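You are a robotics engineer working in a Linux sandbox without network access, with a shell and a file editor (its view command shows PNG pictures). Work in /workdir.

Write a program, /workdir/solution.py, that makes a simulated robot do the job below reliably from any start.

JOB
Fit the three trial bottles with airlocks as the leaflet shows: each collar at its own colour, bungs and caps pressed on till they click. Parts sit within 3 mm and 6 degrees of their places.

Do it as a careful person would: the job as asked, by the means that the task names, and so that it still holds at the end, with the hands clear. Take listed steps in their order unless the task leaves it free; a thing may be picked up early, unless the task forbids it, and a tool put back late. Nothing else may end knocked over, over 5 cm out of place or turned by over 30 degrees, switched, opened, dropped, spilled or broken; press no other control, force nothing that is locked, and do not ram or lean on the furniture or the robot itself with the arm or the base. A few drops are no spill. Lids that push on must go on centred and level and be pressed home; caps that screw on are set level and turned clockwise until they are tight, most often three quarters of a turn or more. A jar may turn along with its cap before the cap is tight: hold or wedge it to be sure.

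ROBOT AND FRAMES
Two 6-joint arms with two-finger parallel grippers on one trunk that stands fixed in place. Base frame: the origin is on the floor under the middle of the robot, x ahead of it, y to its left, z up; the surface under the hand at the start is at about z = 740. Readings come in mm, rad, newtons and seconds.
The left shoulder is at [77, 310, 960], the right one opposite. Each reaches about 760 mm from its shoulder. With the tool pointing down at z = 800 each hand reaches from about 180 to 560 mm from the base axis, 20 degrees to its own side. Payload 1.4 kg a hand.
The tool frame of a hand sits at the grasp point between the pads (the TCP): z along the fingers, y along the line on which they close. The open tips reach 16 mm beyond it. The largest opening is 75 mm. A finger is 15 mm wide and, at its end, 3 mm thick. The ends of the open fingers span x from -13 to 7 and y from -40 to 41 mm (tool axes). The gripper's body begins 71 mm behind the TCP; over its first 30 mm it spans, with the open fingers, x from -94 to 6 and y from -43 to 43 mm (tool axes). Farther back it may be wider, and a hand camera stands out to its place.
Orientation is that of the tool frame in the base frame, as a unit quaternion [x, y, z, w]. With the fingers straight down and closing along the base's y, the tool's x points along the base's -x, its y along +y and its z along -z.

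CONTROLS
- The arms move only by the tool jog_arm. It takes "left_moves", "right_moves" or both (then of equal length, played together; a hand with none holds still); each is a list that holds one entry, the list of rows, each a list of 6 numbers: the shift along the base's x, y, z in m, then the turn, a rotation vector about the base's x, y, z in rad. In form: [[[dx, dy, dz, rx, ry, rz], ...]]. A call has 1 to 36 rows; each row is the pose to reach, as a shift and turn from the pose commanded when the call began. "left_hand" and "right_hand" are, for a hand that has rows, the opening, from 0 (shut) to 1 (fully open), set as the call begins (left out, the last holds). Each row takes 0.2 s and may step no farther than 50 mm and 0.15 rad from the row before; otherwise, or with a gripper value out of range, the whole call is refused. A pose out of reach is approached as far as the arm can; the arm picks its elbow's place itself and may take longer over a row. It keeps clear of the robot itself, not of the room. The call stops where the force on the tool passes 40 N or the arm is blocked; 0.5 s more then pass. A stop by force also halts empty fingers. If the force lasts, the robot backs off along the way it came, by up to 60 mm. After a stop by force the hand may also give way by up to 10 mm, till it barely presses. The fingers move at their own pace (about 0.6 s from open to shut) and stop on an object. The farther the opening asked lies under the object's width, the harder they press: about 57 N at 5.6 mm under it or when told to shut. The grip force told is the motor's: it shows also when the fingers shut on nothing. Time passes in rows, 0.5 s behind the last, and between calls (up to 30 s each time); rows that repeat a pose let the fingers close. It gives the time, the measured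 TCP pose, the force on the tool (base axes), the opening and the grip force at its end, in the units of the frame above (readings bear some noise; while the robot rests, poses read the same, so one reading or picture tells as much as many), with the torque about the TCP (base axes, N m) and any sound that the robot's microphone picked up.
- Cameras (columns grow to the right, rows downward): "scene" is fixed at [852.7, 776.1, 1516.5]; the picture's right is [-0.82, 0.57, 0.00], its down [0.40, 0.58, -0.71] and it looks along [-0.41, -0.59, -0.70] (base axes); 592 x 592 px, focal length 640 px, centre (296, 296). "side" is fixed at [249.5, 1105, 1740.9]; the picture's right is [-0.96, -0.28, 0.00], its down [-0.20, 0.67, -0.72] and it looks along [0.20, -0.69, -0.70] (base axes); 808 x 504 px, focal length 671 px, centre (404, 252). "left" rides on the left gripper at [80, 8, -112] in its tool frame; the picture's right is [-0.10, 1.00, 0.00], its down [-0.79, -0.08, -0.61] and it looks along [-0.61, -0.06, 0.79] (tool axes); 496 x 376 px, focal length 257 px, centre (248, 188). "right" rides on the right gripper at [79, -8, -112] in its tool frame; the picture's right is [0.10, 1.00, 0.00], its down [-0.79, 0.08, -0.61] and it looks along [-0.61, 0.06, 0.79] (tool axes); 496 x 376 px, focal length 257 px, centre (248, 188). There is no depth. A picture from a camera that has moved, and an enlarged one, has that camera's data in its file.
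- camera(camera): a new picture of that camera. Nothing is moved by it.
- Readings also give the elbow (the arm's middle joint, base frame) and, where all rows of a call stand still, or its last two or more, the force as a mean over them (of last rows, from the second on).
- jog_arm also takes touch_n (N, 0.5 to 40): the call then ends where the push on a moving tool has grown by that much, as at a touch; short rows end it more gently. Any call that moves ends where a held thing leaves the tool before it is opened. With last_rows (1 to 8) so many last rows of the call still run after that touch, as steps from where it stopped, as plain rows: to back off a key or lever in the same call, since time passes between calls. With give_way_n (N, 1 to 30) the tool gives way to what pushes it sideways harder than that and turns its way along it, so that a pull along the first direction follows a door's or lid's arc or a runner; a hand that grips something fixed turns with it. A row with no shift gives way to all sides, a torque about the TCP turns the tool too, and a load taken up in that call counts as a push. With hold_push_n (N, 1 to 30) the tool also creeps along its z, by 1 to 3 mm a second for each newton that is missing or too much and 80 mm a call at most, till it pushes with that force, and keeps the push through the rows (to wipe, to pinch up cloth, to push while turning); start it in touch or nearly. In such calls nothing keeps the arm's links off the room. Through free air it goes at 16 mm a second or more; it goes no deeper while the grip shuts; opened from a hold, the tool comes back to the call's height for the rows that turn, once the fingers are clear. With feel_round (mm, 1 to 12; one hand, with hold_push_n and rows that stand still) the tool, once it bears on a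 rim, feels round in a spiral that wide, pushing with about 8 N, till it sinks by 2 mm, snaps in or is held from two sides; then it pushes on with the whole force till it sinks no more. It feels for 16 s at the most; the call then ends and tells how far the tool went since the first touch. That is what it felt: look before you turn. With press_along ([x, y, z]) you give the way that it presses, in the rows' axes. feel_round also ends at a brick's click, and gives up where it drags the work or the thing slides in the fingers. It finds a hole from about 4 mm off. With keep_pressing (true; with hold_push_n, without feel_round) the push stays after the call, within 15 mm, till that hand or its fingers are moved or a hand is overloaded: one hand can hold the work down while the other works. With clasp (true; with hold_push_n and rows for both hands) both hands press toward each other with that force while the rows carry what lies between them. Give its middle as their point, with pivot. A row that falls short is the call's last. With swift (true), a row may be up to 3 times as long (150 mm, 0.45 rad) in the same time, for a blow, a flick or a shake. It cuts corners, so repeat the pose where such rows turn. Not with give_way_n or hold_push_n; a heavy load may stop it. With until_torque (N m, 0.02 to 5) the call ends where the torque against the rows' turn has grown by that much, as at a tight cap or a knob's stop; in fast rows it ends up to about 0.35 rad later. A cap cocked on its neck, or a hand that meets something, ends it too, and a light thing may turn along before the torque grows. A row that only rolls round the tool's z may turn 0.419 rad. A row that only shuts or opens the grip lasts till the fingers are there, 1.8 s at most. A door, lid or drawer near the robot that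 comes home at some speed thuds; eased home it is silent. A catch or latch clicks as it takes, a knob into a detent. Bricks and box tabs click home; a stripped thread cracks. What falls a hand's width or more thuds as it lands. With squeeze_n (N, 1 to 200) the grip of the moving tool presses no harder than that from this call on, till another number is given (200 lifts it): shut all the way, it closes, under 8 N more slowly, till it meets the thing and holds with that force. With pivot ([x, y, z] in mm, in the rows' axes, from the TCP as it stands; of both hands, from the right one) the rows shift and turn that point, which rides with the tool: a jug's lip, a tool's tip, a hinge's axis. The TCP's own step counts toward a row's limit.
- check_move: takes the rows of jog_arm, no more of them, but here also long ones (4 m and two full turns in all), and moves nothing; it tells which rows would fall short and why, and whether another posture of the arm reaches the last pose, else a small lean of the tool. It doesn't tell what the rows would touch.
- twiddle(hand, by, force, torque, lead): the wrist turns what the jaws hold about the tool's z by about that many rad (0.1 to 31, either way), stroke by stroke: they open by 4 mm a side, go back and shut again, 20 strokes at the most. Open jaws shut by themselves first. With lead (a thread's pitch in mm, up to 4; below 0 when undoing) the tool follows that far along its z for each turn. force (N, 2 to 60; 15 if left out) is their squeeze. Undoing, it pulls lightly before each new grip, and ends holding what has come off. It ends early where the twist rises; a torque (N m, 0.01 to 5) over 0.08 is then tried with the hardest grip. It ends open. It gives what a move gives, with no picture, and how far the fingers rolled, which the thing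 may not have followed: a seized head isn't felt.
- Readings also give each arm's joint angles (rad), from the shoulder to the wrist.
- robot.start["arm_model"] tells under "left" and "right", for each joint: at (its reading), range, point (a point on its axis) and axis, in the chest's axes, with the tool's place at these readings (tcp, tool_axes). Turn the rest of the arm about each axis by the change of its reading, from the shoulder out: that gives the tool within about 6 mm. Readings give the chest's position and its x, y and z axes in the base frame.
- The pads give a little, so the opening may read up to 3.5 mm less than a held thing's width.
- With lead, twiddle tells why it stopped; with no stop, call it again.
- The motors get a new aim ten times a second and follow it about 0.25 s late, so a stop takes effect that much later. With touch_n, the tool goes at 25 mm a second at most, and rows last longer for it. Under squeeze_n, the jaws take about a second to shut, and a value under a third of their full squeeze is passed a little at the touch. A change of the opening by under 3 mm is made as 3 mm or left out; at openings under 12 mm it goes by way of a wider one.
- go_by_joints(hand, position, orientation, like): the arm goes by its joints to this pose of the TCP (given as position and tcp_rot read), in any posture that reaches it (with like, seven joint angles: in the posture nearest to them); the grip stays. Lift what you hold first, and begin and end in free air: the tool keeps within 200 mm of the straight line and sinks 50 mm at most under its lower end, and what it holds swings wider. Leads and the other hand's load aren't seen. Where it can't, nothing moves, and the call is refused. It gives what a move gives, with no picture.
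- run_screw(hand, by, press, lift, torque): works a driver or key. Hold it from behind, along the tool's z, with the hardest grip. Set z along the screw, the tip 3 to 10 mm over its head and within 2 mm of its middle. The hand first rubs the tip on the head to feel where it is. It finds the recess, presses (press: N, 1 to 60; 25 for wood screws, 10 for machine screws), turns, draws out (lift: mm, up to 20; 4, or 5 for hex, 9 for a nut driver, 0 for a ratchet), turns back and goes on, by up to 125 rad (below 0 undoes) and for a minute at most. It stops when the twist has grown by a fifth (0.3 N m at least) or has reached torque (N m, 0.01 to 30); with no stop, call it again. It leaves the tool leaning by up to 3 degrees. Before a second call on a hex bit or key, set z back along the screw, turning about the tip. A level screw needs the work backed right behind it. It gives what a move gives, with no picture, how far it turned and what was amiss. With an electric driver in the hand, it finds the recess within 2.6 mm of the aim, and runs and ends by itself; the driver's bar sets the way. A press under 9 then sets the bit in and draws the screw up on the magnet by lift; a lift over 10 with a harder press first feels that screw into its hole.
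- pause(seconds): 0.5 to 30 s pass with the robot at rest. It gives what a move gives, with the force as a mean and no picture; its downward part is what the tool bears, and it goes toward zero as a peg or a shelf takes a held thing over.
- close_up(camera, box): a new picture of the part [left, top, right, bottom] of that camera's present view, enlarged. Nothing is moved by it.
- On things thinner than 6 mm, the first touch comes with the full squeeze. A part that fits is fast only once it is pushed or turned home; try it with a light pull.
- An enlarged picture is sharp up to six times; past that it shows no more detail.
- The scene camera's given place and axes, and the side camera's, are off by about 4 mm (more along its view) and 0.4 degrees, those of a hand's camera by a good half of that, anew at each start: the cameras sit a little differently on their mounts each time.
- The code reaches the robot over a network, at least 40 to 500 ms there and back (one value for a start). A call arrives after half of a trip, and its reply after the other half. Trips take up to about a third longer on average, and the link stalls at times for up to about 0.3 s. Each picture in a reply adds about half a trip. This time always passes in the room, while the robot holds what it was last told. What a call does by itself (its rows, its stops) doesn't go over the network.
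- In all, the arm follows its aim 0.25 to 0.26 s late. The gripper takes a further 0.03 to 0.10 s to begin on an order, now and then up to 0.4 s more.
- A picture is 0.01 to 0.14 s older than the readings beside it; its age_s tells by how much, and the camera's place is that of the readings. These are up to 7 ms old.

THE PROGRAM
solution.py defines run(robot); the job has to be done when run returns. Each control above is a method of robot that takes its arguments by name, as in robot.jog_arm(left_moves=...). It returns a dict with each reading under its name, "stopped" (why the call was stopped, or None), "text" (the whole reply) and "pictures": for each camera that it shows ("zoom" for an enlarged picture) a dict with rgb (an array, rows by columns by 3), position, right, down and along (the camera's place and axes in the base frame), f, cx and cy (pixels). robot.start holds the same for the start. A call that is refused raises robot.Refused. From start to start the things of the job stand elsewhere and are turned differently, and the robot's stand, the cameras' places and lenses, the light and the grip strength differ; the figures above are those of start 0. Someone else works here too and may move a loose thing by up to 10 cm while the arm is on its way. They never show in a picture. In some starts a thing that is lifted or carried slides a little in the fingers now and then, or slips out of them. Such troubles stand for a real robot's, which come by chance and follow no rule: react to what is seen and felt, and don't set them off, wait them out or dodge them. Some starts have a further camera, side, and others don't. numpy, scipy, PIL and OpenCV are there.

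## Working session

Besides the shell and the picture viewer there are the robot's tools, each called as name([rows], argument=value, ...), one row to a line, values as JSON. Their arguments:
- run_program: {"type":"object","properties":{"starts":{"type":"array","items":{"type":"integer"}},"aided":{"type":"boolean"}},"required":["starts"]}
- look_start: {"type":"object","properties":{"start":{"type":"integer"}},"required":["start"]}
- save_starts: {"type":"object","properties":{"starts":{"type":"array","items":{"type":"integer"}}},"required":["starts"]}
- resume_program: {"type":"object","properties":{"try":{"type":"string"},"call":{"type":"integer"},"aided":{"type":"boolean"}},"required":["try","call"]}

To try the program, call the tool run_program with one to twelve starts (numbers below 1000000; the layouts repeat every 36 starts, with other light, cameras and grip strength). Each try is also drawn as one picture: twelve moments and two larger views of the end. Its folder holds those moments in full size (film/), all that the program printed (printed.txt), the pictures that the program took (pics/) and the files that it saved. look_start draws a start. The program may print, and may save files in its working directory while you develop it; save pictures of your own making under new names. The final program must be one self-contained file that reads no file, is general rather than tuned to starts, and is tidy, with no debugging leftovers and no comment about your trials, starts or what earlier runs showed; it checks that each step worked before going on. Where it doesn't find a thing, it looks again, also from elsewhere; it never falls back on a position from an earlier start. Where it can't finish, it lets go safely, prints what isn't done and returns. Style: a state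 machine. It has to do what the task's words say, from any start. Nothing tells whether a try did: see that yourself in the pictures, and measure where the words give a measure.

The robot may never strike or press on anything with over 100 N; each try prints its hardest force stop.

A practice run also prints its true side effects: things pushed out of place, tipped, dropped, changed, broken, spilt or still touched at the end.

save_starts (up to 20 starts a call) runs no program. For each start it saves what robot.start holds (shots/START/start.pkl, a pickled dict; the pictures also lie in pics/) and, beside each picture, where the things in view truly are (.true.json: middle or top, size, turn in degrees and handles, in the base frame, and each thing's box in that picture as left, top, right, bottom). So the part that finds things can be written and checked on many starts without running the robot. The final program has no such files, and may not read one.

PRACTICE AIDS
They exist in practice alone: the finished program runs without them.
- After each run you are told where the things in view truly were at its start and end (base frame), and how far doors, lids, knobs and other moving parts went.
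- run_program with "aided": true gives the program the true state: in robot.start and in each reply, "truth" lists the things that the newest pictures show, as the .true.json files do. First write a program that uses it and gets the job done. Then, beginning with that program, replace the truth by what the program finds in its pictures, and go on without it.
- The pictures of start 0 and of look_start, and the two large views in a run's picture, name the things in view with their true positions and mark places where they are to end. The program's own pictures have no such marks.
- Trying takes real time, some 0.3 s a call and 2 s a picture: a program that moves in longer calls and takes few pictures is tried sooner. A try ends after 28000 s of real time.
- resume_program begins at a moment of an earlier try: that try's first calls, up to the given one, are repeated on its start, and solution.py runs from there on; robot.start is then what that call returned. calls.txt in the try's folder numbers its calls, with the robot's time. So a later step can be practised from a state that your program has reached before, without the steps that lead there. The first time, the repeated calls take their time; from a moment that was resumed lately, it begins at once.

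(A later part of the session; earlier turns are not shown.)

```bash
cd /workdir; cat src/00_head.py src/10_geometry.py src/20_shapes.py
```

```text
"""Fit three trial bottles with airlocks, in the order that the leaflet shows.

Lengths are in mm and angles in rad. A pose is a 4x4 matrix. The world frame is the robot's
base frame, pinned to the bottle stand: both arms are calibrated against the stand.
"""
import itertools
from dataclasses import dataclass
from functools import cache, cached_property

import cv2
import numpy as np
from scipy.linalg import block_diag
from scipy.optimize import least_squares
from scipy.sparse.csgraph import dijkstra
from scipy.spatial import ConvexHull
from scipy.spatial.distance import cdist
from scipy.spatial.transform import Rotation

DEG = np.pi / 180
EX, EY, UP = np.eye(3)
# ---------------------------------------------------------------------------------------------
# Geometry
# ---------------------------------------------------------------------------------------------

def norm(v):
    return np.linalg.norm(v, axis=-1)


def unit(v):
    return v / (norm(v)[..., None] + 1e-12)


def angle_between(a, b):
    return np.arccos(np.clip(np.dot(a, b), -1, 1))


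def shift(p):
    """The pose(s) that only translate by p."""
    p = np.asarray(p, float)
    pose = np.tile(np.eye(4), p.shape[:-1] + (1, 1))
    pose[..., :3, 3] = p
    return pose


def turn(axis, angle=1.0):
    """The pose(s) that only turn, by the rotation vector axis * angle."""
    vector = np.asarray(angle, float)[..., None] * axis
    pose = shift(np.zeros_like(vector))
    matrices = Rotation.from_rotvec(vector.reshape(-1, 3)).as_matrix()
    pose[..., :3, :3] = matrices.reshape(vector.shape + (3,))
    return pose


def inverse(pose):
    return np.linalg.inv(pose)


def apply(pose, points):
    """Points carried by a pose; n points and m poses give m x n points."""
    points = np.asarray(points, float)
    moved = np.atleast_2d(points) @ np.swapaxes(pose[..., :3, :3], -1, -2) + pose[..., None, :3, 3]
    return moved[..., 0, :] if points.ndim == 1 else moved


def nudge(pose, twist):
    """A pose shifted by twist[:3] and turned about its own origin by twist[3:] (world axes)."""
    moved = turn(np.asarray(twist[3:], float)) @ pose
    moved[:3, 3] = pose[:3, 3] + twist[:3]
    return moved


def twist_between(start, end):
    rotation = Rotation.from_matrix(end[:3, :3] @ start[:3, :3].T).as_rotvec()
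    return np.r_[end[:3, 3] - start[:3, 3], rotation]


def leaning(place, heading=0.0, tilt=0.0):
    """The pose at a place whose z axis leans by tilt towards a compass heading."""
    return shift(place) @ turn(UP, heading) @ turn(EY, tilt)


def grid(xs, ys, zs):
    return np.array(list(itertools.product(xs, ys, zs)), float)


def line_points(start, end, step):
    count = max(2, int(norm(end - start) / step))
    share = (np.arange(count)[:, None] + 0.5) / count
    return start + share * (end - start), np.tile(unit(end - start), (count, 1))


def circle_points(centre, radius, step):
    count = max(12, int(2 * np.pi * radius / step))
    angle = (np.arange(count) + 0.3) * 2 * np.pi / count
    cos, sin = np.cos(angle), np.sin(angle)
    return centre + radius * np.c_[cos, sin, 0 * cos], np.c_[-sin, cos, 0 * cos]


def rectangle_points(centre, half_x, half_y, step):
    corners = centre + np.array([(-1, -1, 0), (1, -1, 0), (1, 1, 0), (-1, 1, 0)]) * [half_x, half_y, 0]
    return joined(line_points(corners[i - 1], corners[i], step) for i in range(4))


def joined(pieces):
    """One (points, tangents) pair from a list of them."""
    pieces = list(pieces) + [(np.zeros((0, 3)), np.zeros((0, 3)))]
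    return np.vstack([p[0] for p in pieces]), np.vstack([p[1] for p in pieces])


class Lathe:
    """A solid of revolution. Its (radius, height) profile runs outwards along the bottom first."""

    def __init__(self, profile, translucent=False, crease=25 * DEG):
        self.start = np.array(profile, float)
        self.height = self.start[:, 1].max()
        self.start[:, 1] -= self.height / 2
        self.end = np.roll(self.start, -1, axis=0)
        self.normal = unit((self.end - self.start)[:, ::-1] * [1, -1])
        self.level = (self.normal * self.start).sum(1)
        self.radius = self.start[:, 0].max()
        self.bound = norm(self.start).max()
        self.step = max(self.bound / 25, 1.0)
        self.corners = np.vstack([circle_points(height * UP, self.radius, 4)[0]
                                  for height in (-self.height / 2, self.height / 2)])
        self.translucent, self.crease = translucent, crease

    def edges(self, eye, step):
        """Points and tangents of the creases and contours that show from a point of view."""
        pieces = []
        reach, bearing = np.hypot(eye[0], eye[1]), np.arctan2(eye[1], eye[0])
        for i, (radius, height) in enumerate(self.start):
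            if radius > 0:
                points, tangents = circle_points(height * UP, radius, step)
                seen_from = np.c_[points[:, :2] @ eye[:2] / radius, np.full(len(points), eye[2])]
                before, after = (seen_from @ self.normal[k] > self.level[k] for k in (i - 1, i))
                sharp = angle_between(self.normal[i - 1], self.normal[i]) > self.crease
                shows = (before != after) | (sharp & (before | self.translucent))
                pieces.append((points[shows], tangents[shows]))
            outward, upward = self.normal[i]
            grazing = (self.level[i] - upward * eye[2]) / (outward * reach + 1e-9)
            if abs(grazing) < 1 and radius > 0 and norm(self.end[i] - self.start[i]) > step / 2:
                for side in (-1, 1):
                    spin = turn(UP, bearing + side * np.arccos(grazing))[:3, [0, 2]]
                    pieces.append(line_points(spin @ self.start[i], spin @ self.end[i], step))
        points, tangents = joined(pieces)
        shows = ~self.hides(points, eye)
        return points[shows], tangents[shows]

    def hides(self, points, eye):
        """Whether the solid stands between each point and the eye."""
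        hidden = np.zeros(len(points), bool)
        if self.translucent:
            return hidden
        ray = unit(eye - points)
        outward, upward = self.normal.T
        base, slope = self.level - upward * points[:, 2:], -upward * ray[:, 2:]
        flat, flat_ray = points[:, None, :2], ray[:, None, :2]
        a = outward ** 2 * (flat_ray ** 2).sum(2) - slope ** 2 + 1e-12
        b = outward ** 2 * (flat * flat_ray).sum(2) - base * slope
        c = outward ** 2 * (flat ** 2).sum(2) - base ** 2
        root = np.sqrt(np.maximum(b * b - a * c, 0))
        for far in ((-b + root) / a, (-b - root) / a):
            hit = points[:, None] + far[..., None] * ray[:, None]
            hit = np.dstack([norm(hit[..., :2]), hit[..., 2]])
            detour = norm(hit - self.start) + norm(hit - self.end) - norm(self.end - self.start)
            hidden |= ((detour < 1e-3) & (far > 0.7) & (far < norm(eye - points)[:, None])).any(1)
        return hidden

    @cached_property
    def distance_map(self):
        """Signed distance to the profile on a grid of 0.25 mm, with 20 mm of border."""
        outline = (self.start + [0, self.height / 2 + 20]) * 4 - 0.5
        size = (int(self.height + 40) * 4, int(self.radius + 20) * 4)
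        inside = cv2.fillPoly(np.zeros(size, np.uint8), [np.int32(outline * 16)], 1, shift=4)
        return (cv2.distanceTransform(1 - inside, cv2.DIST_L2, 0)
                - cv2.distanceTransform(inside, cv2.DIST_L2, 0)) / 4

    def distance(self, points):
        rows, columns = self.distance_map.shape
        column, row = norm(points[..., :2]) * 4, (points[..., 2] + self.height / 2 + 20) * 4
        near_column, near_row = np.clip(column, 0, columns - 1), np.clip(row, 0, rows - 1)
        return (self.distance_map[near_row.astype(int), near_column.astype(int)]
                + np.hypot(column - near_column, row - near_row) / 4)

    @cached_property
    def fill(self):
        """A few points spread over the surface."""
        points = self.surface(self.bound / 8)
        return points[np.linspace(0, len(points) - 1, 40).astype(int)]

    def surface(self, step):
        """Points spread over the surface."""
        rings = [point for start, end in zip(self.start, self.end)
                 for point in np.linspace(start, end, int(norm(end - start) / step) + 1, False)]
        return np.vstack([circle_points(height * UP, radius, step)[0] for radius, height in rings])


class Block:
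    """A convex solid, with markings (a function of the step that gives their edges) on top."""

    def __init__(self, corners, markings=None):
        self.corners = np.array(corners, float)
        hull = ConvexHull(self.corners)
        self.planes = np.unique(hull.equations.round(5), axis=0)
        self.bound = norm(self.corners).max()
        self.step = self.bound / 35
        self.markings = markings
        self.creases = []
        for i, face in enumerate(hull.simplices):
            for k, j in enumerate(hull.neighbors[i]):
                if i < j and hull.equations[i, :3] @ hull.equations[j, :3] < 0.99:
                    self.creases.append((self.corners[np.delete(face, k)], hull.equations[[i, j]]))

    def edges(self, eye, step):
        pieces = [line_points(*ends, step) for ends, faces in self.creases
                  if (faces[:, :3] @ eye + faces[:, 3] > 0).any()]
        return joined(pieces + (self.markings(step) if self.markings else []))

    def hides(self, points, eye):
        start = points @ self.planes[:, :3].T + self.planes[:, 3] + 0.05
        end = self.planes[:, :3] @ eye + self.planes[:, 3] + 0.05
        crossing = start / (start - end + 1e-12)
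        enters = np.where(start > end, crossing, 0).max(1)
        leaves = np.where(start <= end, crossing, 1).min(1)
        return np.maximum(enters, 0) < np.minimum(leaves, 1)

    def distance(self, points):
        return (points @ self.planes[:, :3].T + self.planes[:, 3]).max(-1)


class Wire:
    """Edges alone, given as chains of points."""

    def __init__(self, chains):
        self.chains = [np.array(chain, float) for chain in chains]
        self.bound = norm(np.vstack(self.chains)).max()
        self.step = self.bound / 50

    def edges(self, eye, step):
        return joined(line_points(a, b, step) for chain in self.chains for a, b in zip(chain, chain[1:]))


class Balls:
    """A solid made of balls, each given as (x, y, z, radius)."""

    def __init__(self, balls):
        self.centres, self.radii = balls[:, :3], balls[:, 3]
        self.bound = (norm(self.centres) + self.radii).max()
        self.corners = np.vstack([self.centres - balls[:, 3:], self.centres + balls[:, 3:]])

    def hides(self, points, eye):
        ray, towards = unit(points - eye), self.centres - eye
        along = ray @ towards.T
        return ((norm(towards) ** 2 - along ** 2 < self.radii ** 2) & (along > self.radii)
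                & (along < norm(points - eye)[:, None])).any(1)

    def distance(self, points):
        return (cdist(points, self.centres) - self.radii).min(-1)


def box(xs, ys, zs, markings=None):
    return Block(grid(xs, ys, zs), markings)


@dataclass(eq=False)
class Thing:
    """A solid at a pose."""
    kind: str
    shape: object
    pose: np.ndarray
    score: float = 0.0

    @property
    def place(self):
        return self.pose[:3, 3]

    @property
    def axis(self):
        return self.pose[:3, 2]

    @property
    def corners(self):
        return apply(self.pose, self.shape.corners)

    def at(self, pose):
        return Thing(self.kind, self.shape, pose, self.score)

    def edges(self, eye, step):
        points, tangents = self.shape.edges(apply(inverse(self.pose), eye), step)
        return apply(self.pose, points), tangents @ self.pose[:3, :3].T

    def hides(self, points, eye):
        local = inverse(self.pose)
        return self.shape.hides(apply(local, points), apply(local, eye))

    def distance(self, points):
        return self.shape.distance((points - self.place) @ self.pose[:3, :3])


def clearance(centres, radii, obstacles, enough=30.0):
    """For each set of balls, its least distance from the obstacles, counted up to `enough`."""
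    flat, reach = centres.reshape(-1, 3), np.broadcast_to(radii, centres.shape[:-1]).ravel()
    gaps = np.full(len(flat), enough)
    lows, highs = (flat - reach[:, None] - enough).T, (flat + reach[:, None] + enough).T
    for thing in obstacles:
        corners, near = thing.corners, np.arange(len(flat))
        for k in (2, 1, 0):
            near = near[(lows[k, near] < corners[:, k].max()) & (highs[k, near] > corners[:, k].min())]
        if len(near):
            gaps[near] = np.minimum(gaps[near], thing.distance(flat[near]) - reach[near])
    return gaps.reshape(centres.shape[:-1]).min(-1, initial=enough)
# ---------------------------------------------------------------------------------------------
# The shapes of the parts, the furniture and the robot
# ---------------------------------------------------------------------------------------------

TABLE_TOP = 740.0
WELLS = {"red": np.array([-84.0, 4, 15]), "yellow": np.array([0.0, 4, 15]),
         "green": np.array([84.0, 4, 15])}
LABELS = {colour: well - [0, 37.8, 0] for colour, well in WELLS.items()}


def stand_markings(step):
    return ([circle_points(well, 26.95, step) for well in WELLS.values()]
            + [rectangle_points(label, 28.15, 7.65, step) for label in LABELS.values()])


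STAND = box((-128, 128), (-44, 44), (-15, 15), stand_markings)

BOTTLE = Lathe([(0, 0), (24, 0), (25.9, 2.3), (25.9, 71), (24.8, 76), (21.1, 79.1), (14.1, 80.2),
                (14.05, 94.4), (14.8, 95.1), (14.9, 98.9), (14.1, 100), (11.65, 100),
                (11.1, 98.9), (11, 80), (0, 80)])
COLLAR = Lathe([(15.6, 0), (21, 0), (21, 10.1), (20.2, 11), (16.75, 11), (15.55, 9.75)])
BUNG = Lathe([(4.75, 0), (9.1, 0), (10.65, 2.5), (10.7, 14), (16.2, 14), (17, 14.8), (17, 24),
              (16, 25), (6.3, 25), (4.8, 23.4)])
BODY = Lathe([(0, 0), (3.4, 0), (4.4, 1.5), (4.5, 20.6), (15.9, 20.8), (15.9, 63), (13.9, 63),
              (13.9, 23.5), (6, 23.5), (5.95, 51.3), (0, 51.3)], translucent=True)
BELL = Lathe([(7.5, 0), (10.35, 0), (10.4, 24.3), (9.5, 25.5), (0, 25.5), (0, 23.5), (7.5, 23.5)])
CAP = Lathe([(16.5, 0), (19, 0), (18.95, 9.85), (18, 11), (0, 11), (0, 9), (16.5, 9)])


@dataclass
class Part:
    """A kind of part: how it looks and lies, where it is gripped, and how it is fitted."""
    shape: Lathe
    colour: str
    area: float          # of its colour in a picture, in square mm
    tilts: tuple         # at which it may be found, in degrees
    sure: float          # the edge match from which on it counts as seen
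    bands: tuple         # to grip: (radius, from height, to height, heights of the grip, depths)
    base: str            # the part that it is fitted to
    rise: float          # of its middle over that part's
    depth: float         # from first entering to its seat
    rests: tuple = (0,)  # tilts at which it can be put down
    drop: float = 0.0    # the way that it falls into its seat
    clicks: bool = False


FLAT = ((4, 7), (7, 10, 12, 13.5, 15))
PARTS = {
    "bottle": Part(BOTTLE, "amber", 2500, (0, 72, 92), 0.4,
                   ((25.9, 3, 71, (20, 38, 50, 62), (0,)), (14.9, 94, 100, (95,), (4, 9))),
                   "stand", 25.5, 24.5, rests=(0, 90)),
    **{f"{colour} collar": Part(COLLAR, colour, 600, (0, 25), 0.45, ((21, 0, 10.5, *FLAT),), "bottle", 35.5, 20)
       for colour in WELLS},
    "bung": Part(BUNG, "white", 300, (0, 62, 90, 180), 0.42, ((17, 14.5, 24.5, (19.5,), (3, 7, 10, 13)),),
                 "bottle", 48.5, 14, rests=(0, 62, 90), clicks=True),
    "body": Part(BODY, "clear", 1100, (0, 65, 90, 180), 0.28, ((15.9, 21, 63, (26, 40, 53), (3, 10)), (4.5, 2, 20, (7,), (9, 13))),
                 "bung", 23.3, 20.7, rests=(90,)),
    "bell": Part(BELL, "white", 300, (0, 90, 180), 0.42, ((10.4, 0, 24.5, (8, 14, 20, 22.5), (7, 11, 13.5)),),
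                 "body", 9.0, 35.2, rests=(0, 90), drop=22),
    "cap": Part(CAP, "blue", 1000, (0, 25, 180), 0.45, ((19, 0, 10.5, *FLAT),),
                "body", 28, 9, rests=(0, 90), clicks=True)}
LEAFLET_STEPS = [[(f"{colour} collar" if name == "collar" else name, colour) for colour in WELLS]
                 for name in ("bottle", "collar", "bung", "body", "bell", "cap")]

LEFT_BOARD, RIGHT_BOARD = box((-125, 125), (-120, 120), (-5, 5)), box((-125, 125), (-110, 110), (-5, 5))
RACK = box((-25, 25), (-100, 100), (-15, 15))
RACK_ON_BOARD = shift([75, 0, 20])

LEAFLET_FACE = shift(2 * UP) @ turn(EY, -60 * DEG)


def leaflet_markings(step):
    lines = ([[(x, -203, 0), (x, 203, 0)] for x in (96, 184, 271)]
             + [[(8, y, 0), (271, y, 0)] for y in (-68, 68)])
    panel = rectangle_points(np.array([46, -137, 0]), 21, 62, step)
    return [line_points(*apply(LEAFLET_FACE, line), step) for line in lines] + [
        (apply(LEAFLET_FACE, panel[0]), panel[1] @ LEAFLET_FACE[:3, :3].T)]


LEAFLET = Block([corner for y in (-210, 210) for corner in (
    *apply(LEAFLET_FACE, [(0, y, 0), (297, y, 0)]), (0, y, 0), (150, y, 0))], leaflet_markings)

# The other kit's things, with their middles as seen from the foot of its orange ring.
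OTHER_KIT = [(Lathe([(0, 0), (21, 0), (21, 14), (28, 26), (28, 50), (0, 50)]), (-86, 0, 25)),
             (Lathe([(18, 0), (29, 0), (29, 14), (18, 14)]), (0, 0, 7)),
             (Lathe([(0, 0), (42, 0), (42, 70), (28, 88), (28, 100), (0, 100)], True), (100, -10, 50)),
             (Lathe([(0, 0), (21, 0), (21, 32), (0, 32)]), (190, 5, 16)),
             (Lathe([(0, 0), (30, 0), (30, 6), (9, 6), (9, 20), (0, 20)]), (279, -5, 10)),
             (box((-210, 210), (-200, 200), (0, 1)), (80, 245, 0)), (LEAFLET, (325, 255, 0))]

# A finger's outline in the tool's frame, as (x, z, thickness): its tip, then its root.
FINGER = ([(-7, 16, 2.7), (6.5, 16, 2.7), (-22, -2, 6), (-30, -12, 7.5), (6.5, -12, 7.5)],
          [(-30, -12, 7.5), (6.5, -12, 7.5), (-62, -38, 19), (-95, -55, 26), (6.5, -55, 26)])
FINGER_BLOCKS = {side: [Block([(x, side * y, z) for x, z, thick in piece for y in (0, thick)])
                        for piece in FINGER] for side in (-1, 1)}
OPEN_FINGERS = Wire([[(x, side * y, z) for x, y, z in chain] for side in (-1, 1) for chain in (
    [(6.4, 40.1, 12.05), (6.4, 44.35, -11.95), (6.4, 59.4, -47.95)],
    [(-9.3, 37.5, 10.05), (-20.5, 37.5, -3.95), (-31.6, 37.5, -21.95)],
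    [(6.4, 38.2, 13.65), (6.4, 39.3, 13.65)])])
FINGER_BALLS = np.array([(x, radius, z, radius) for z, radius, xs in (
    (14.5, 1.5, (-6, -0.5, 4.7)), (10, 2, (-10, -3, 4.5)), (4, 2.6, (-14, -5, 4)),
    (-4, 3.4, (-20, -8.5, 3)), (-14, 4.8, (-28, -13, 1.5)), (-26, 7.2, (-38, -19, -0.5)),
    (-40, 10.5, (-52, -28, -4)), (-54, 13, (-84, -58, -32, -6))) for x in xs])
HAND_BALLS = np.array([(x, y, -73, 18) for x in (-82, -57, -32, -7) for y in (-29, 0, 29)]
                      + [(-44, 0, z, 33) for z in (-105, -135, -165)]
                      + [(x, 0, -122, 12) for x in (5, 28, 51)], float)
CAMERA_BALL = np.array([86, 8, -122, 21.0])
WRIST_BALLS = np.array([(-45, 0, 0, 36), (-78, 0, 0, 36), (-40, 0, -45, 36), (0, 0, -74, 46)], float)
FOREARM_BALLS = np.array([(-60 * min(z / 60, 1), 0, z, 45) for z in (0, 50, 100, 150, 200)], float)
UPPER_ARM_BALLS = np.array([(0, 0, z, 50) for z in (0, 66, 132, 198)], float)
OPEN = 75.0


def region(kind, xs, ys, zs):
    """An upright box given by its bounds in the base frame."""
    middle = np.mean([xs, ys, zs], axis=1)
    return Thing(kind, box(*(np.array([xs, ys, zs]) - middle[:, None])), shift(middle))


TRUNK = [region("trunk", (-80, 176), (-430, 430), (818, 870)),
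         region("trunk", (-85, -5), (-40, 40), (870, 1700)),
         region("trunk", (-10, 135), (230, 370), (870, 940)),
         region("trunk", (-10, 135), (-370, -230), (870, 940))]
TABLE = region("table", (100, 1100), (-700, 1400), (700, TABLE_TOP))
UNSURVEYED = [region("unknown", (150, 1100), (-700, 1400), (700, 865)),
              region("unknown", (620, 1100), (-200, 1400), (700, 1150))]
```

```bash
cd /workdir; cat src/80_job.py; sed -n 55,200p runs/017_start7/out.txt
```

```text
# ---------------------------------------------------------------------------------------------
# The job, as a state machine
# ---------------------------------------------------------------------------------------------

class Job:
    """Each state is a method that does one step, checks it, and returns the next state."""

    def __init__(self, robot):
        self.bench = Bench()
        self.rig = Rig(robot, self.bench)
        self.router = self.route = self.held = None
        self.hitches = 0

    def run(self):
        state = self.calibrate
        while state is not None:
            state = self.step(state)

    def step(self, state):
        try:
            return state()
        except Hitch as hitch:
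            print(f"Hitch: {hitch}")
            self.hitches += 1
            return self.recover if self.hitches < 3 else None

    @property
    def arm(self):
        return self.route.arm

    def calibrate(self):
        rig = self.rig
        for arm in rig.arms:
            rig.park(arm)
        rig.pin_stand()
        rig.calibrate_scene()
        for arm in rig.arms:
            rig.calibrate(arm)
            rig.park(arm)
        offset = shift(np.mean([arm.errors[6:9] for arm in rig.arms], axis=0))
        self.bench.trunk = [thing.at(offset @ thing.pose) for thing in TRUNK]
        return self.survey

    def survey(self):
        rig, bench = self.rig, self.bench
        views = rig.sweep(rig.arms[0]) + rig.sweep(rig.arms[1]) + rig.overview()
        bench.furniture, bench.loose = find_furniture(views, bench.stand), []
        bench.loose = find_parts([kind for kind, _ in bench.unfitted()], views, bench.things(), bench.bounds())
        return self.choose

    def choose(self):
        """Decide which part is moved next, by which arm, and where to."""
        kinds = dict.fromkeys(kind for kind, _ in self.bench.due())
        if not kinds:
            return self.finish
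        routers = {kind: Router(self.rig.arms, self.bench, kind) for kind in kinds}
        routes = [routers[thing.kind].route(thing) for thing in self.bench.loose if thing.kind in kinds]
        self.route = min(routes, key=lambda route: route.cost, default=None)
        if self.route is None or not np.isfinite(self.route.cost):
            raise Hitch(f"no {' or '.join(kinds)} is in reach")
        self.router = routers[self.route.thing.kind]
        return self.approach

    def approach(self):
        """Bring the hand before the part, and look again till the grip is settled."""
        rig = self.rig
        for _ in range(4):
            arm, route = self.arm, self.route
            rig.park(rig.other(arm))
            arm.grip(min(route.width + 2 * FINGER_ROOM, OPEN))
            rig.move(arm, arm.solve(route.tool @ shift(-route.back * UP))[0])
            self.route = self.router.route(self.inspect(arm, route.thing), keep=arm)
            if not np.isfinite(self.route.cost):
                raise Hitch(f"the {route.thing.kind} can't be gripped")
            ready = arm.solve(self.route.tool @ shift(-self.route.back * UP))[0]
            if self.arm is arm and travel(arm.joints, ready) < 25 and self.route.width == route.width:
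                return self.pick
        raise Hitch(f"the {route.thing.kind} would not stay in place")

    def inspect(self, arm, thing):
        """A loose part as it truly lies. A small difference is put down to the arm's error."""
        rig, bench = self.rig, self.bench
        others = [other for other in bench.things() if other is not thing]
        screens = [other for other in others if other.kind != "kit"]
        own, far = rig.shoot(arm, thing.corners, 22), rig.shoot(rig.scene, thing.corners, 22)
        if own is None:
            raise Hitch(f"the {thing.kind} is out of the hand's sight")
        own.doubt = 0.05
        views = [own] + ([] if far is None else [far])
        for view in views[1:]:
            view.doubt = 5.0
        seen = look_closely(thing, views, screens)
        if merit(seen) < PARTS[thing.kind].sure:
            raise Hitch(f"the {thing.kind} is not where it was")
        found = grounded(seen.thing, screens)
        moved = found.place - thing.place
        if norm(moved[:2]) < 10:
            found = found.at(shift(-moved * [1, 1, 0]) @ found.pose)
        arm.trim = arm.trim + found.place - seen.thing.place
        bench.loose[bench.loose.index(thing)] = found
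        return found

    def pick(self):
        arm, route, thing = self.arm, self.route, self.route.thing
        if not (arm.glide(route.tool @ shift(-0.3 * route.back * UP)) and arm.glide(route.tool, 7)):
            raise Hitch(f"the hand was stopped before the {thing.kind}")
        arm.grip(0, SQUEEZE)
        if not -5 < arm.width - route.width < 3:
            raise Hitch(f"the {thing.kind} is not in the grip")
        self.held = thing.at(inverse(arm.pose()) @ thing.pose)
        self.bench.loose.remove(thing)
        arm.glide(shift(LIFT * UP) @ arm.pose())
        arm.trim = np.zeros(3)
        return self.carry

    def in_hand(self):
        return self.held.at(self.arm.pose() @ self.held.pose)

    def check_grip(self):
        if self.arm.width < self.route.width - 6:
            self.held = None
            raise Hitch(f"the {self.route.thing.kind} slipped out of the grip")

    def carry(self):
        """See how the part sits in the fingers, and take it to above its seat or rest."""
        arm, route, rig = self.arm, self.route, self.rig
        self.check_grip()
        view = rig.shoot(arm, self.in_hand().corners, 8)
        view.doubt = 0.05
        seen = fit(self.in_hand(), leeway((2, 0.5, 2), np.array([1.5, 5, 1.5]) * DEG, arm.pose()), [view], (3, 2, 1.5, 1, 0.6))
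        self.held = seen.thing.at(inverse(arm.pose()) @ seen.thing.pose)
        tool = inverse(self.held.pose)
        grips = Grips(tool[None], np.array([route.width]), np.array([backing(self.held.shape, tool)]), np.zeros(1))
        if route.job is None:
            found, height = reach(arm, route.rest, grips, self.bench.obstacles(), RELEASE_ROOM, LIFT), LIFT
        else:
            part = PARTS[self.held.kind]
            found, height = reach_seat(arm, self.bench, route.job, grips), part.depth - part.drop + HOVER
        if not np.isfinite(found.costs[0]):
            raise Hitch(f"the {self.held.kind} sits badly in the grip")
        route.tool, route.back = found.tools[0], grips.backs[0]
        rig.move(arm, arm.solve(shift((height + 14) * UP) @ route.tool)[0], self.held)
        arm.glide(shift(height * UP) @ route.tool, 7)
        self.check_grip()
        return self.put_down if route.job is None else self.align

    def measure(self, base, wide):
        """Fit the held part and its base together; returns the base as this arm sees it."""
        arm, rig, held = self.arm, self.rig, self.in_hand()
        points = np.vstack([held.corners, held.corners - (PARTS[held.kind].depth + 20) * UP])
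        views = [view for view in (rig.shoot(arm, points, 10), rig.shoot(rig.scene, points, 10)) if view]
        views[0].doubt = 0.05
        others = [thing for thing in self.bench.fitted.values() if thing.kind != base.kind or norm(thing.place - base.place) > 30]
        reaches = (3, 2, 1.5, 1, 0.7, 0.5) if wide else (1.5, 1, 0.7, 0.5)
        if wide:
            coarse = views[0].around(held.place - 30 * UP, held.shape.bound + 45, 1.5)
            base = coarse.slide(base, 9, others + [held])
        held, base = fit_together([held, base], [leeway((1.5, 0.5, 1.5), np.array([1.5, 3, 1.5]) * DEG, arm.pose()),
                                                 leeway(3, DEG)], views, reaches, others)
        self.held = held.thing.at(inverse(arm.pose()) @ held.thing.pose)
        return base.thing

    def goal(self, base):
        """The tool's pose that seats the held part on its base as seen."""
        kind, colour = self.route.job
        seat = base.pose @ inverse(self.bench.base(kind, colour).pose) @ self.bench.seat(kind, colour)
        held = self.in_hand()
        lean = np.cross(held.axis, seat[:3, 2])
        return nudge(held.pose, np.r_[seat[:3, 3] - held.place, lean]) @ inverse(self.held.pose), seat[:3, 2]

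    def align(self):
        """Bring the part to just over its seat, by sight."""
        arm, part = self.arm, PARTS[self.held.kind]
        self.base = self.bench.base(*self.route.job)
        for look in range(4):
            self.base = self.measure(self.base, wide=look == 0)
            tool, up = self.goal(self.base)
            off = twist_between(arm.pose(), tool)
            if look and norm(np.cross(off[:3] + np.cross(off[3:], self.in_hand().place - arm.pose()[:3, 3]), up)) < 0.7:
                break
            arm.glide(shift((part.depth + 7 - 1.5 * look) * up) @ tool, 5)
        return self.insert

    def insert(self):
        arm, part = self.arm, PARTS[self.held.kind]
        tool, up = self.goal(self.base)
        arm.glide(shift(part.drop * up) @ tool, 4)
        if part.clicks:
            for deeper in range(2, 24, 3):
                arm.glide(shift(-deeper * up) @ tool, 3)
                if "click" in arm.reply["text"] or arm.reply["stopped"]:
                    break
            arm.glide(arm.pose(), 3)
        return self.release

    def release(self):
        arm = self.arm
        arm.grip(self.route.width + 2 * RELEASE_ROOM)
        self.held = None
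        self.bench.mark_fitted(*self.route.job)
        arm.glide(arm.pose() @ shift(-self.route.back * UP))
        return self.choose

    def put_down(self):
        arm, route = self.arm, self.route
        arm.glide(shift(8 * UP) @ route.tool)
        arm.glide(shift(-2 * UP) @ route.tool, 3)
        arm.grip(route.width + 2 * RELEASE_ROOM)
        self.bench.loose.append(self.held.at(route.rest))
        self.held = None
        arm.glide(arm.pose() @ shift(-route.back * UP))
        return self.choose

    def recover(self):
        return None

    def finish(self):
        for arm in self.rig.arms:
            self.rig.park(arm)


def run(robot):
    Job(robot).run()
pick call 125 t=267 real=236 cpu=69
    jog 126 l [635.2 444.7 824.8] lag [-3.2 -0.3 -4.2] F [-13.1  -4.5   0.3] w 63.2 0.0
    jog 127 l [652.3 449.5 799.7] lag [-2.6  0.2 -4.9] F [-11.8  -3.4   2.4] w 63.2 0.0
    jog 128 l [652.9 449.4 799.9] lag [-3.2  0.3 -5.1] F [-9.6 -2.2  1.7] w 51.0 34.6
    jog 129 l [652.5 448.1 839.9] lag [-0.   0.9  5.5] F [ 3.4  0.6 -4.6] w 51.0 34.2
carry call 129 t=276 real=242 cpu=69
    fit 130 bottle m0.38/667 d[ 0.6 -2.   0.3 -0.3  1.9 -0. ]
align call 132 t=281 real=247 cpu=69
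    fit 134 bottle m0.40/811 d[-1.3 -0.2  0.4 -0.  -1.6  0. ] stand m0.80/1085 d[-0.4  0.4  0.1 -0.5  0.1 -0.1] rel [85.7  3.2 80.6] 1.9 deg
    jog 135 l [496.9  70.9 823.4] lag [-0.7  0.7 -1.3] F [-6.7  3.4  0.6] w 51.0 34.7
    fit 137 bottle m0.40/811 d[-0.6  0.   0.2 -0.4 -0.1  0. ] stand m0.83/1260 d[-0.4 -0.1  0.3  0.1 -0.2 -0.1] rel [84.1  2.6 69.4] 0.7 deg
    jog 138 l [498.4  69.8 824.6] lag [5.  0.8 3.2] F [ 4.  -2.4 -1.3] w 51.0 34.6
    fit 140 bottle m0.35/805 d[-0.5  0.  -0.1 -0.8 -1.3 -0. ] stand m0.64/1245 d[-0.5 -1.7  0.9  0.1 -0.1 -0. ] rel [83.7  4.4 69.7] 1.8 deg
insert call 140 t=285 real=254 cpu=70
    jog 141 l [498.9  69.8 799.7] lag [ 3.3 -1.4 -3.9] F [-9.7  4.   7.7] w 51.0 35.1
release call 141 t=289 real=257 cpu=70
    jog 142 l [500.   68.3 796.9] lag [ 2.2  0.1 -1.1] F [-7.1  4.1  0.5] w 59.8 0.0
    jog 143 l [440.3  52.6 882.4] lag [-0.9  3.   1. ] F [ 6.3 -4.  -1.7] w 59.8 0.0
choose call 143 t=294 real=260 cpu=70
    route yellow collar [512.8 375.2 754.9] t0 left cost 3.0 slant 0 tilt 0 back 44 trim [0. 0. 0.] -> ('yellow collar', 'yellow')
approach call 143 t=294 real=261 cpu=71
    fit 147 yellow collar m0.85/930 d[-0.  -0.   0.  -0.   0.1 -0. ]
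    fit 151 yellow collar m0.75/1146 d[-0.1 -0.   0.2 -0.1  0.1 -0.1]
    route yellow collar [512.8 375.2 755. ] t0 left cost 2.8 slant 0 tilt 0 back 44 trim [0.7 1.3 0.1] -> ('yellow collar', 'yellow')
pick call 151 t=302 real=268 cpu=72
    jog 152 l [515.9 376.3 777.1] lag [ 0.8 -0.6 -3.2] F [-9.  -2.5  1.9] w 53.0 0.0
    jog 153 l [514.9 376.2 765. ] lag [ 1.3  1.3 -4.6] F [-5.9 -1.5  4.3] w 53.0 0.1
    jog 154 l [514.7 375.9 764.9] lag [ 1.5  1.6 -4.5] F [6.4 2.2 5.6] w 40.8 35.5
    jog 155 l [513.  375.  806.3] lag [0.2 1.2 4.3] F [ 0.8  1.4 -4.1] w 40.5 33.7
carry call 155 t=310 real=280 cpu=72
    fit 156 yellow collar m0.80/565 d[-1.  -0.8 -1.4  0.5 -0.4 -0. ]
align call 158 t=317 real=287 cpu=72
    fit 160 yellow collar m0.79/566 d[-0.8  0.7 -0.   0.1 -0.2  0. ] bottle m0.49/862 d[ 0.2  1.9  2.6  0.3 -0.3 -0. ] rel [ 1.   0.6 68.4] 0.7 deg
    jog 161 l [477.2 148.5 870.3] lag [ 2.4  1.3 -1.7] F [ 2.6 -0.9  1.4] w 40.5 33.2
    fit 163 yellow collar m0.77/566 d[ 0.1  0.4  0.2 -0.   0.2  0. ] bottle m0.42/827 d[-0.2 -0.4  0.1 -0.3  0.4 -0. ] rel [-1.  -0.6 60.6] 0.8 deg
    jog 164 l [476.3 147.7 869. ] lag [-1.   0.6 -1.1] F [ 0.8 -0.3  1.4] w 40.5 33.5
    fit 166 yellow collar m0.76/567 d[ 0.1 -0.1  0.2  0.  -0.1 -0. ] bottle m0.50/800 d[-0.4  0.5  0.5  0.4 -0.3 -0. ] rel [ 0.2 -1.1 59.1] 0.6 deg
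    jog 167 l [477.6 146.8 868.4] lag [2.3 1.5 2.4] F [ 9.5 -3.5 -0.9] w 40.5 33.3
    fit 169 yellow collar m0.77/564 d[-0.4 -0.1 -0.2  0.1 -0.1 -0. ] bottle m0.34/791 d[ 0.4  0.4  0.9  0.3 -0.3 -0. ] rel [ 1.4 -0.5 57.4] 0.4 deg
    jog 170 l [477.5 149.1 869.1] lag [0.2 1.6 1.1] F [-3.8  1.8 -2.6] w 40.5 33.7
insert call 170 t=325 real=297 cpu=74
    jog 171 l [478.2 150.1 854.9] lag [  0.7  -2.8 -10.8] F [ 3.5 -3.1 16. ] w 40.1 31.4
release call 171 t=328 real=300 cpu=74
    jog 172 l [477.7 148.2 845.9] lag [ 1.2 -0.8 -1.8] F [-8.3  3.3  0.5] w 50.3 0.0
    jog 173 l [475.9 148.8 886.7] lag [-0.1 -1.5  3. ] F [ 0.3 -0.1 -2.9] w 50.3 0.0
choose call 173 t=331 real=301 cpu=74
    route red collar [531.5 462.9 754.9] t0 left cost 3.2 slant 0 tilt 0 back 43 trim [0. 0. 0.] -> ('red collar', 'red')
approach call 173 t=331 real=302 cpu=74
    fit 177 red collar m0.83/844 d[-0.   0.   0.  -0.   0.   0.1]
    fit 181 red collar m0.73/1017 d[-0.   0.1  0.1  0.1  0.  -0.1]
    route red collar [531.5 462.9 755. ] t0 left cost 2.6 slant 0 tilt 0 back 44 trim [1.7 0.8 0.3] -> ('red collar', 'red')
pick call 181 t=339 real=308 cpu=75
    jog 182 l [532.5 462.5 776.6] lag [-1.6  0.8 -4.5] F [-0.7 -0.5  2.2] w 53.0 0.0
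    jog 183 l [530.6 462.7 764.9] lag [ 0.1  0.5 -5.9] F [0.7 0.5 7.5] w 53.0 0.0
    jog 184 l [532.3 463.2 764.7] lag [-1.7  0.  -5.8] F [-3.6 -0.7  6.2] w 40.8 31.1
    jog 185 l [530.9 461.7 806.1] lag [0.7 0.3 3.6] F [ 0.3  1.4 -4.2] w 40.8 30.3
carry call 185 t=346 real=319 cpu=75
    fit 186 red collar m0.78/561 d[-0.1  1.3 -1.4 -0.1  0.2 -0. ]
align call 188 t=351 real=323 cpu=75
    fit 190 red collar m0.63/756 d[-0.  -0.1 -0.3  0.3  0.1 -0. ] bottle m0.47/1146 d[-1.1  1.   2.4  0.2  0.1 -0. ] rel [ 0.9  0.1 64. ] 0.4 deg
    jog 191 l [459.  234.5 871.9] lag [2.7 0.2 0.2] F [ 9.9 -2.   0.5] w 40.8 30.2
    fit 193 red collar m0.67/732 d[ 0.5  0.5  0.1 -0.1 -0.2  0. ] bottle m0.50/1126 d[0.5 0.9 1.  0.4 0.  0. ] rel [-0.5 -0.4 61.4] 0.6 deg
insert call 193 t=352 real=327 cpu=76
    jog 194 l [459.8 233.7 845.8] lag [ 1.2  0.8 -2.7] F [-1.9  1.7  2. ] w 40.8 30.6
release call 194 t=356 real=330 cpu=76
    jog 195 l [460.2 233.2 845.6] lag [ 0.8  1.4 -2.6] F [-4.   1.2  1.2] w 49.6 0.1
    jog 196 l [459.9 232.2 890.4] lag [-1.1  0.   1.3] F [ 9.9 -1.   0.4] w 49.6 0.0
choose call 196 t=359 real=332 cpu=76
    route green collar [539.5 550.7 754.8] t0 left cost 4.4 slant 24 tilt 23 back 50 trim [0. 0. 0.] -> ('green collar', 'green')
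approach call 196 t=359 real=333 cpu=76
    fit 200 green collar m0.79/843 d[-0.   0.   0.   0.   0.   0.1]
    route green collar [539.5 550.7 755. ] t0 left cost 4.7 slant 23 tilt 23 back 50 trim [ 3.3 -0.6  1. ] -> ('green collar', 'green')
pick call 200 t=364 real=337 cpu=77
    jog 201 l [528.1 550.3 781.4] lag [ 3.  -0.8 -2.2] F [-10.3  -5.8   1.3] w 52.7 0.2
    jog 202 l [532.9 550.9 768.2] lag [ 3.   0.7 -2.9] F [-8.1 -4.2  2.3] w 52.7 0.1
    jog 203 l [534.3 551.7 768.2] lag [ 1.6 -0.1 -3. ] F [-10.1  -6.4   4. ] w 40.8 34.6
    jog 204 l [534.2 551.6 811.7] lag [ 1.  -0.3  4.2] F [-1.  -0.1 -3.5] w 40.8 34.9
carry call 204 t=372 real=342 cpu=77
    fit 205 green collar m0.73/471 d[ 0.5  1.1 -0.4  0.4 -0.4  0. ]
align call 207 t=377 real=348 cpu=77
    fit 209 green collar m0.62/659 d[-0.2 -0.  -0.   0.2  0.1 -0. ] bottle m0.48/1217 d[-0.8  1.1  2.8 -0.4 -0.4 -0. ] rel [ 1.   1.5 69.1] 1.1 deg
    jog 210 l [489.   72.6 873.2] lag [ 2.4 -0.4  2.7] F [ 9.1 -4.7 -0.2] w 40.8 35.0
    fit 212 green collar m0.63/647 d[-0.1 -0.1  0.  -0.1 -0.1 -0. ] bottle m0.46/1020 d[-0.5 -0.5  0.8  0.1 -0.1  0. ] rel [-0.1  0.1 59.3] 0.3 deg
insert call 212 t=379 real=352 cpu=77
    jog 213 l [487.4  72.2 847.8] lag [ 2.3  0.5 -4. ] F [1.7 1.1 7.5] w 40.8 34.8
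release call 213 t=382 real=355 cpu=77
    jog 214 l [487.3  72.2 844.6] lag [ 2.4  0.5 -0.8] F [-7.4  3.8  0.3] w 50.7 0.1
    jog 215 l [468.6  81.9 889.1] lag [-0.1  1.8  1.9] F [ 3.6 -2.3 -2.6] w 50.7 0.1
choose call 215 t=385 real=357 cpu=77
    route bung [426.8 533.9 762.1] t0 left cost 0.5 slant 0 tilt 0 back 48 trim [0. 0. 0.] -> ('bung', 'red')
approach call 215 t=385 real=358 cpu=78
    fit 219 bung m0.72/725 d[-0.   0.   0.   0.1 -0.   0.2]
    route bung [426.8 533.9 762. ] t0 left cost 0.7 slant 0 tilt 0 back 48 trim [3.4 0.  0.5] -> ('bung', 'red')
pick call 219 t=391 real=362 cpu=78
    jog 220 l [428.3 532.9 788.4] lag [ 0.3  0.3 -3.2] F [-0.3  0.8  2.3] w 44.5 0.1
    jog 221 l [425.9 534.1 774.4] lag [ 0.2  2.6 -3.7] F [0.8 0.1 1.8] w 44.5 0.1
    jog 222 l [427.6 534.9 773.3] lag [-1.4  1.8 -2.6] F [4.7 2.6 2.6] w 25.8 30.6
## Hitch: the bung is not in the grip
recover call 222 t=397 real=366 cpu=78
END fitted 6 hitches 1 real=366 cpu=78
```

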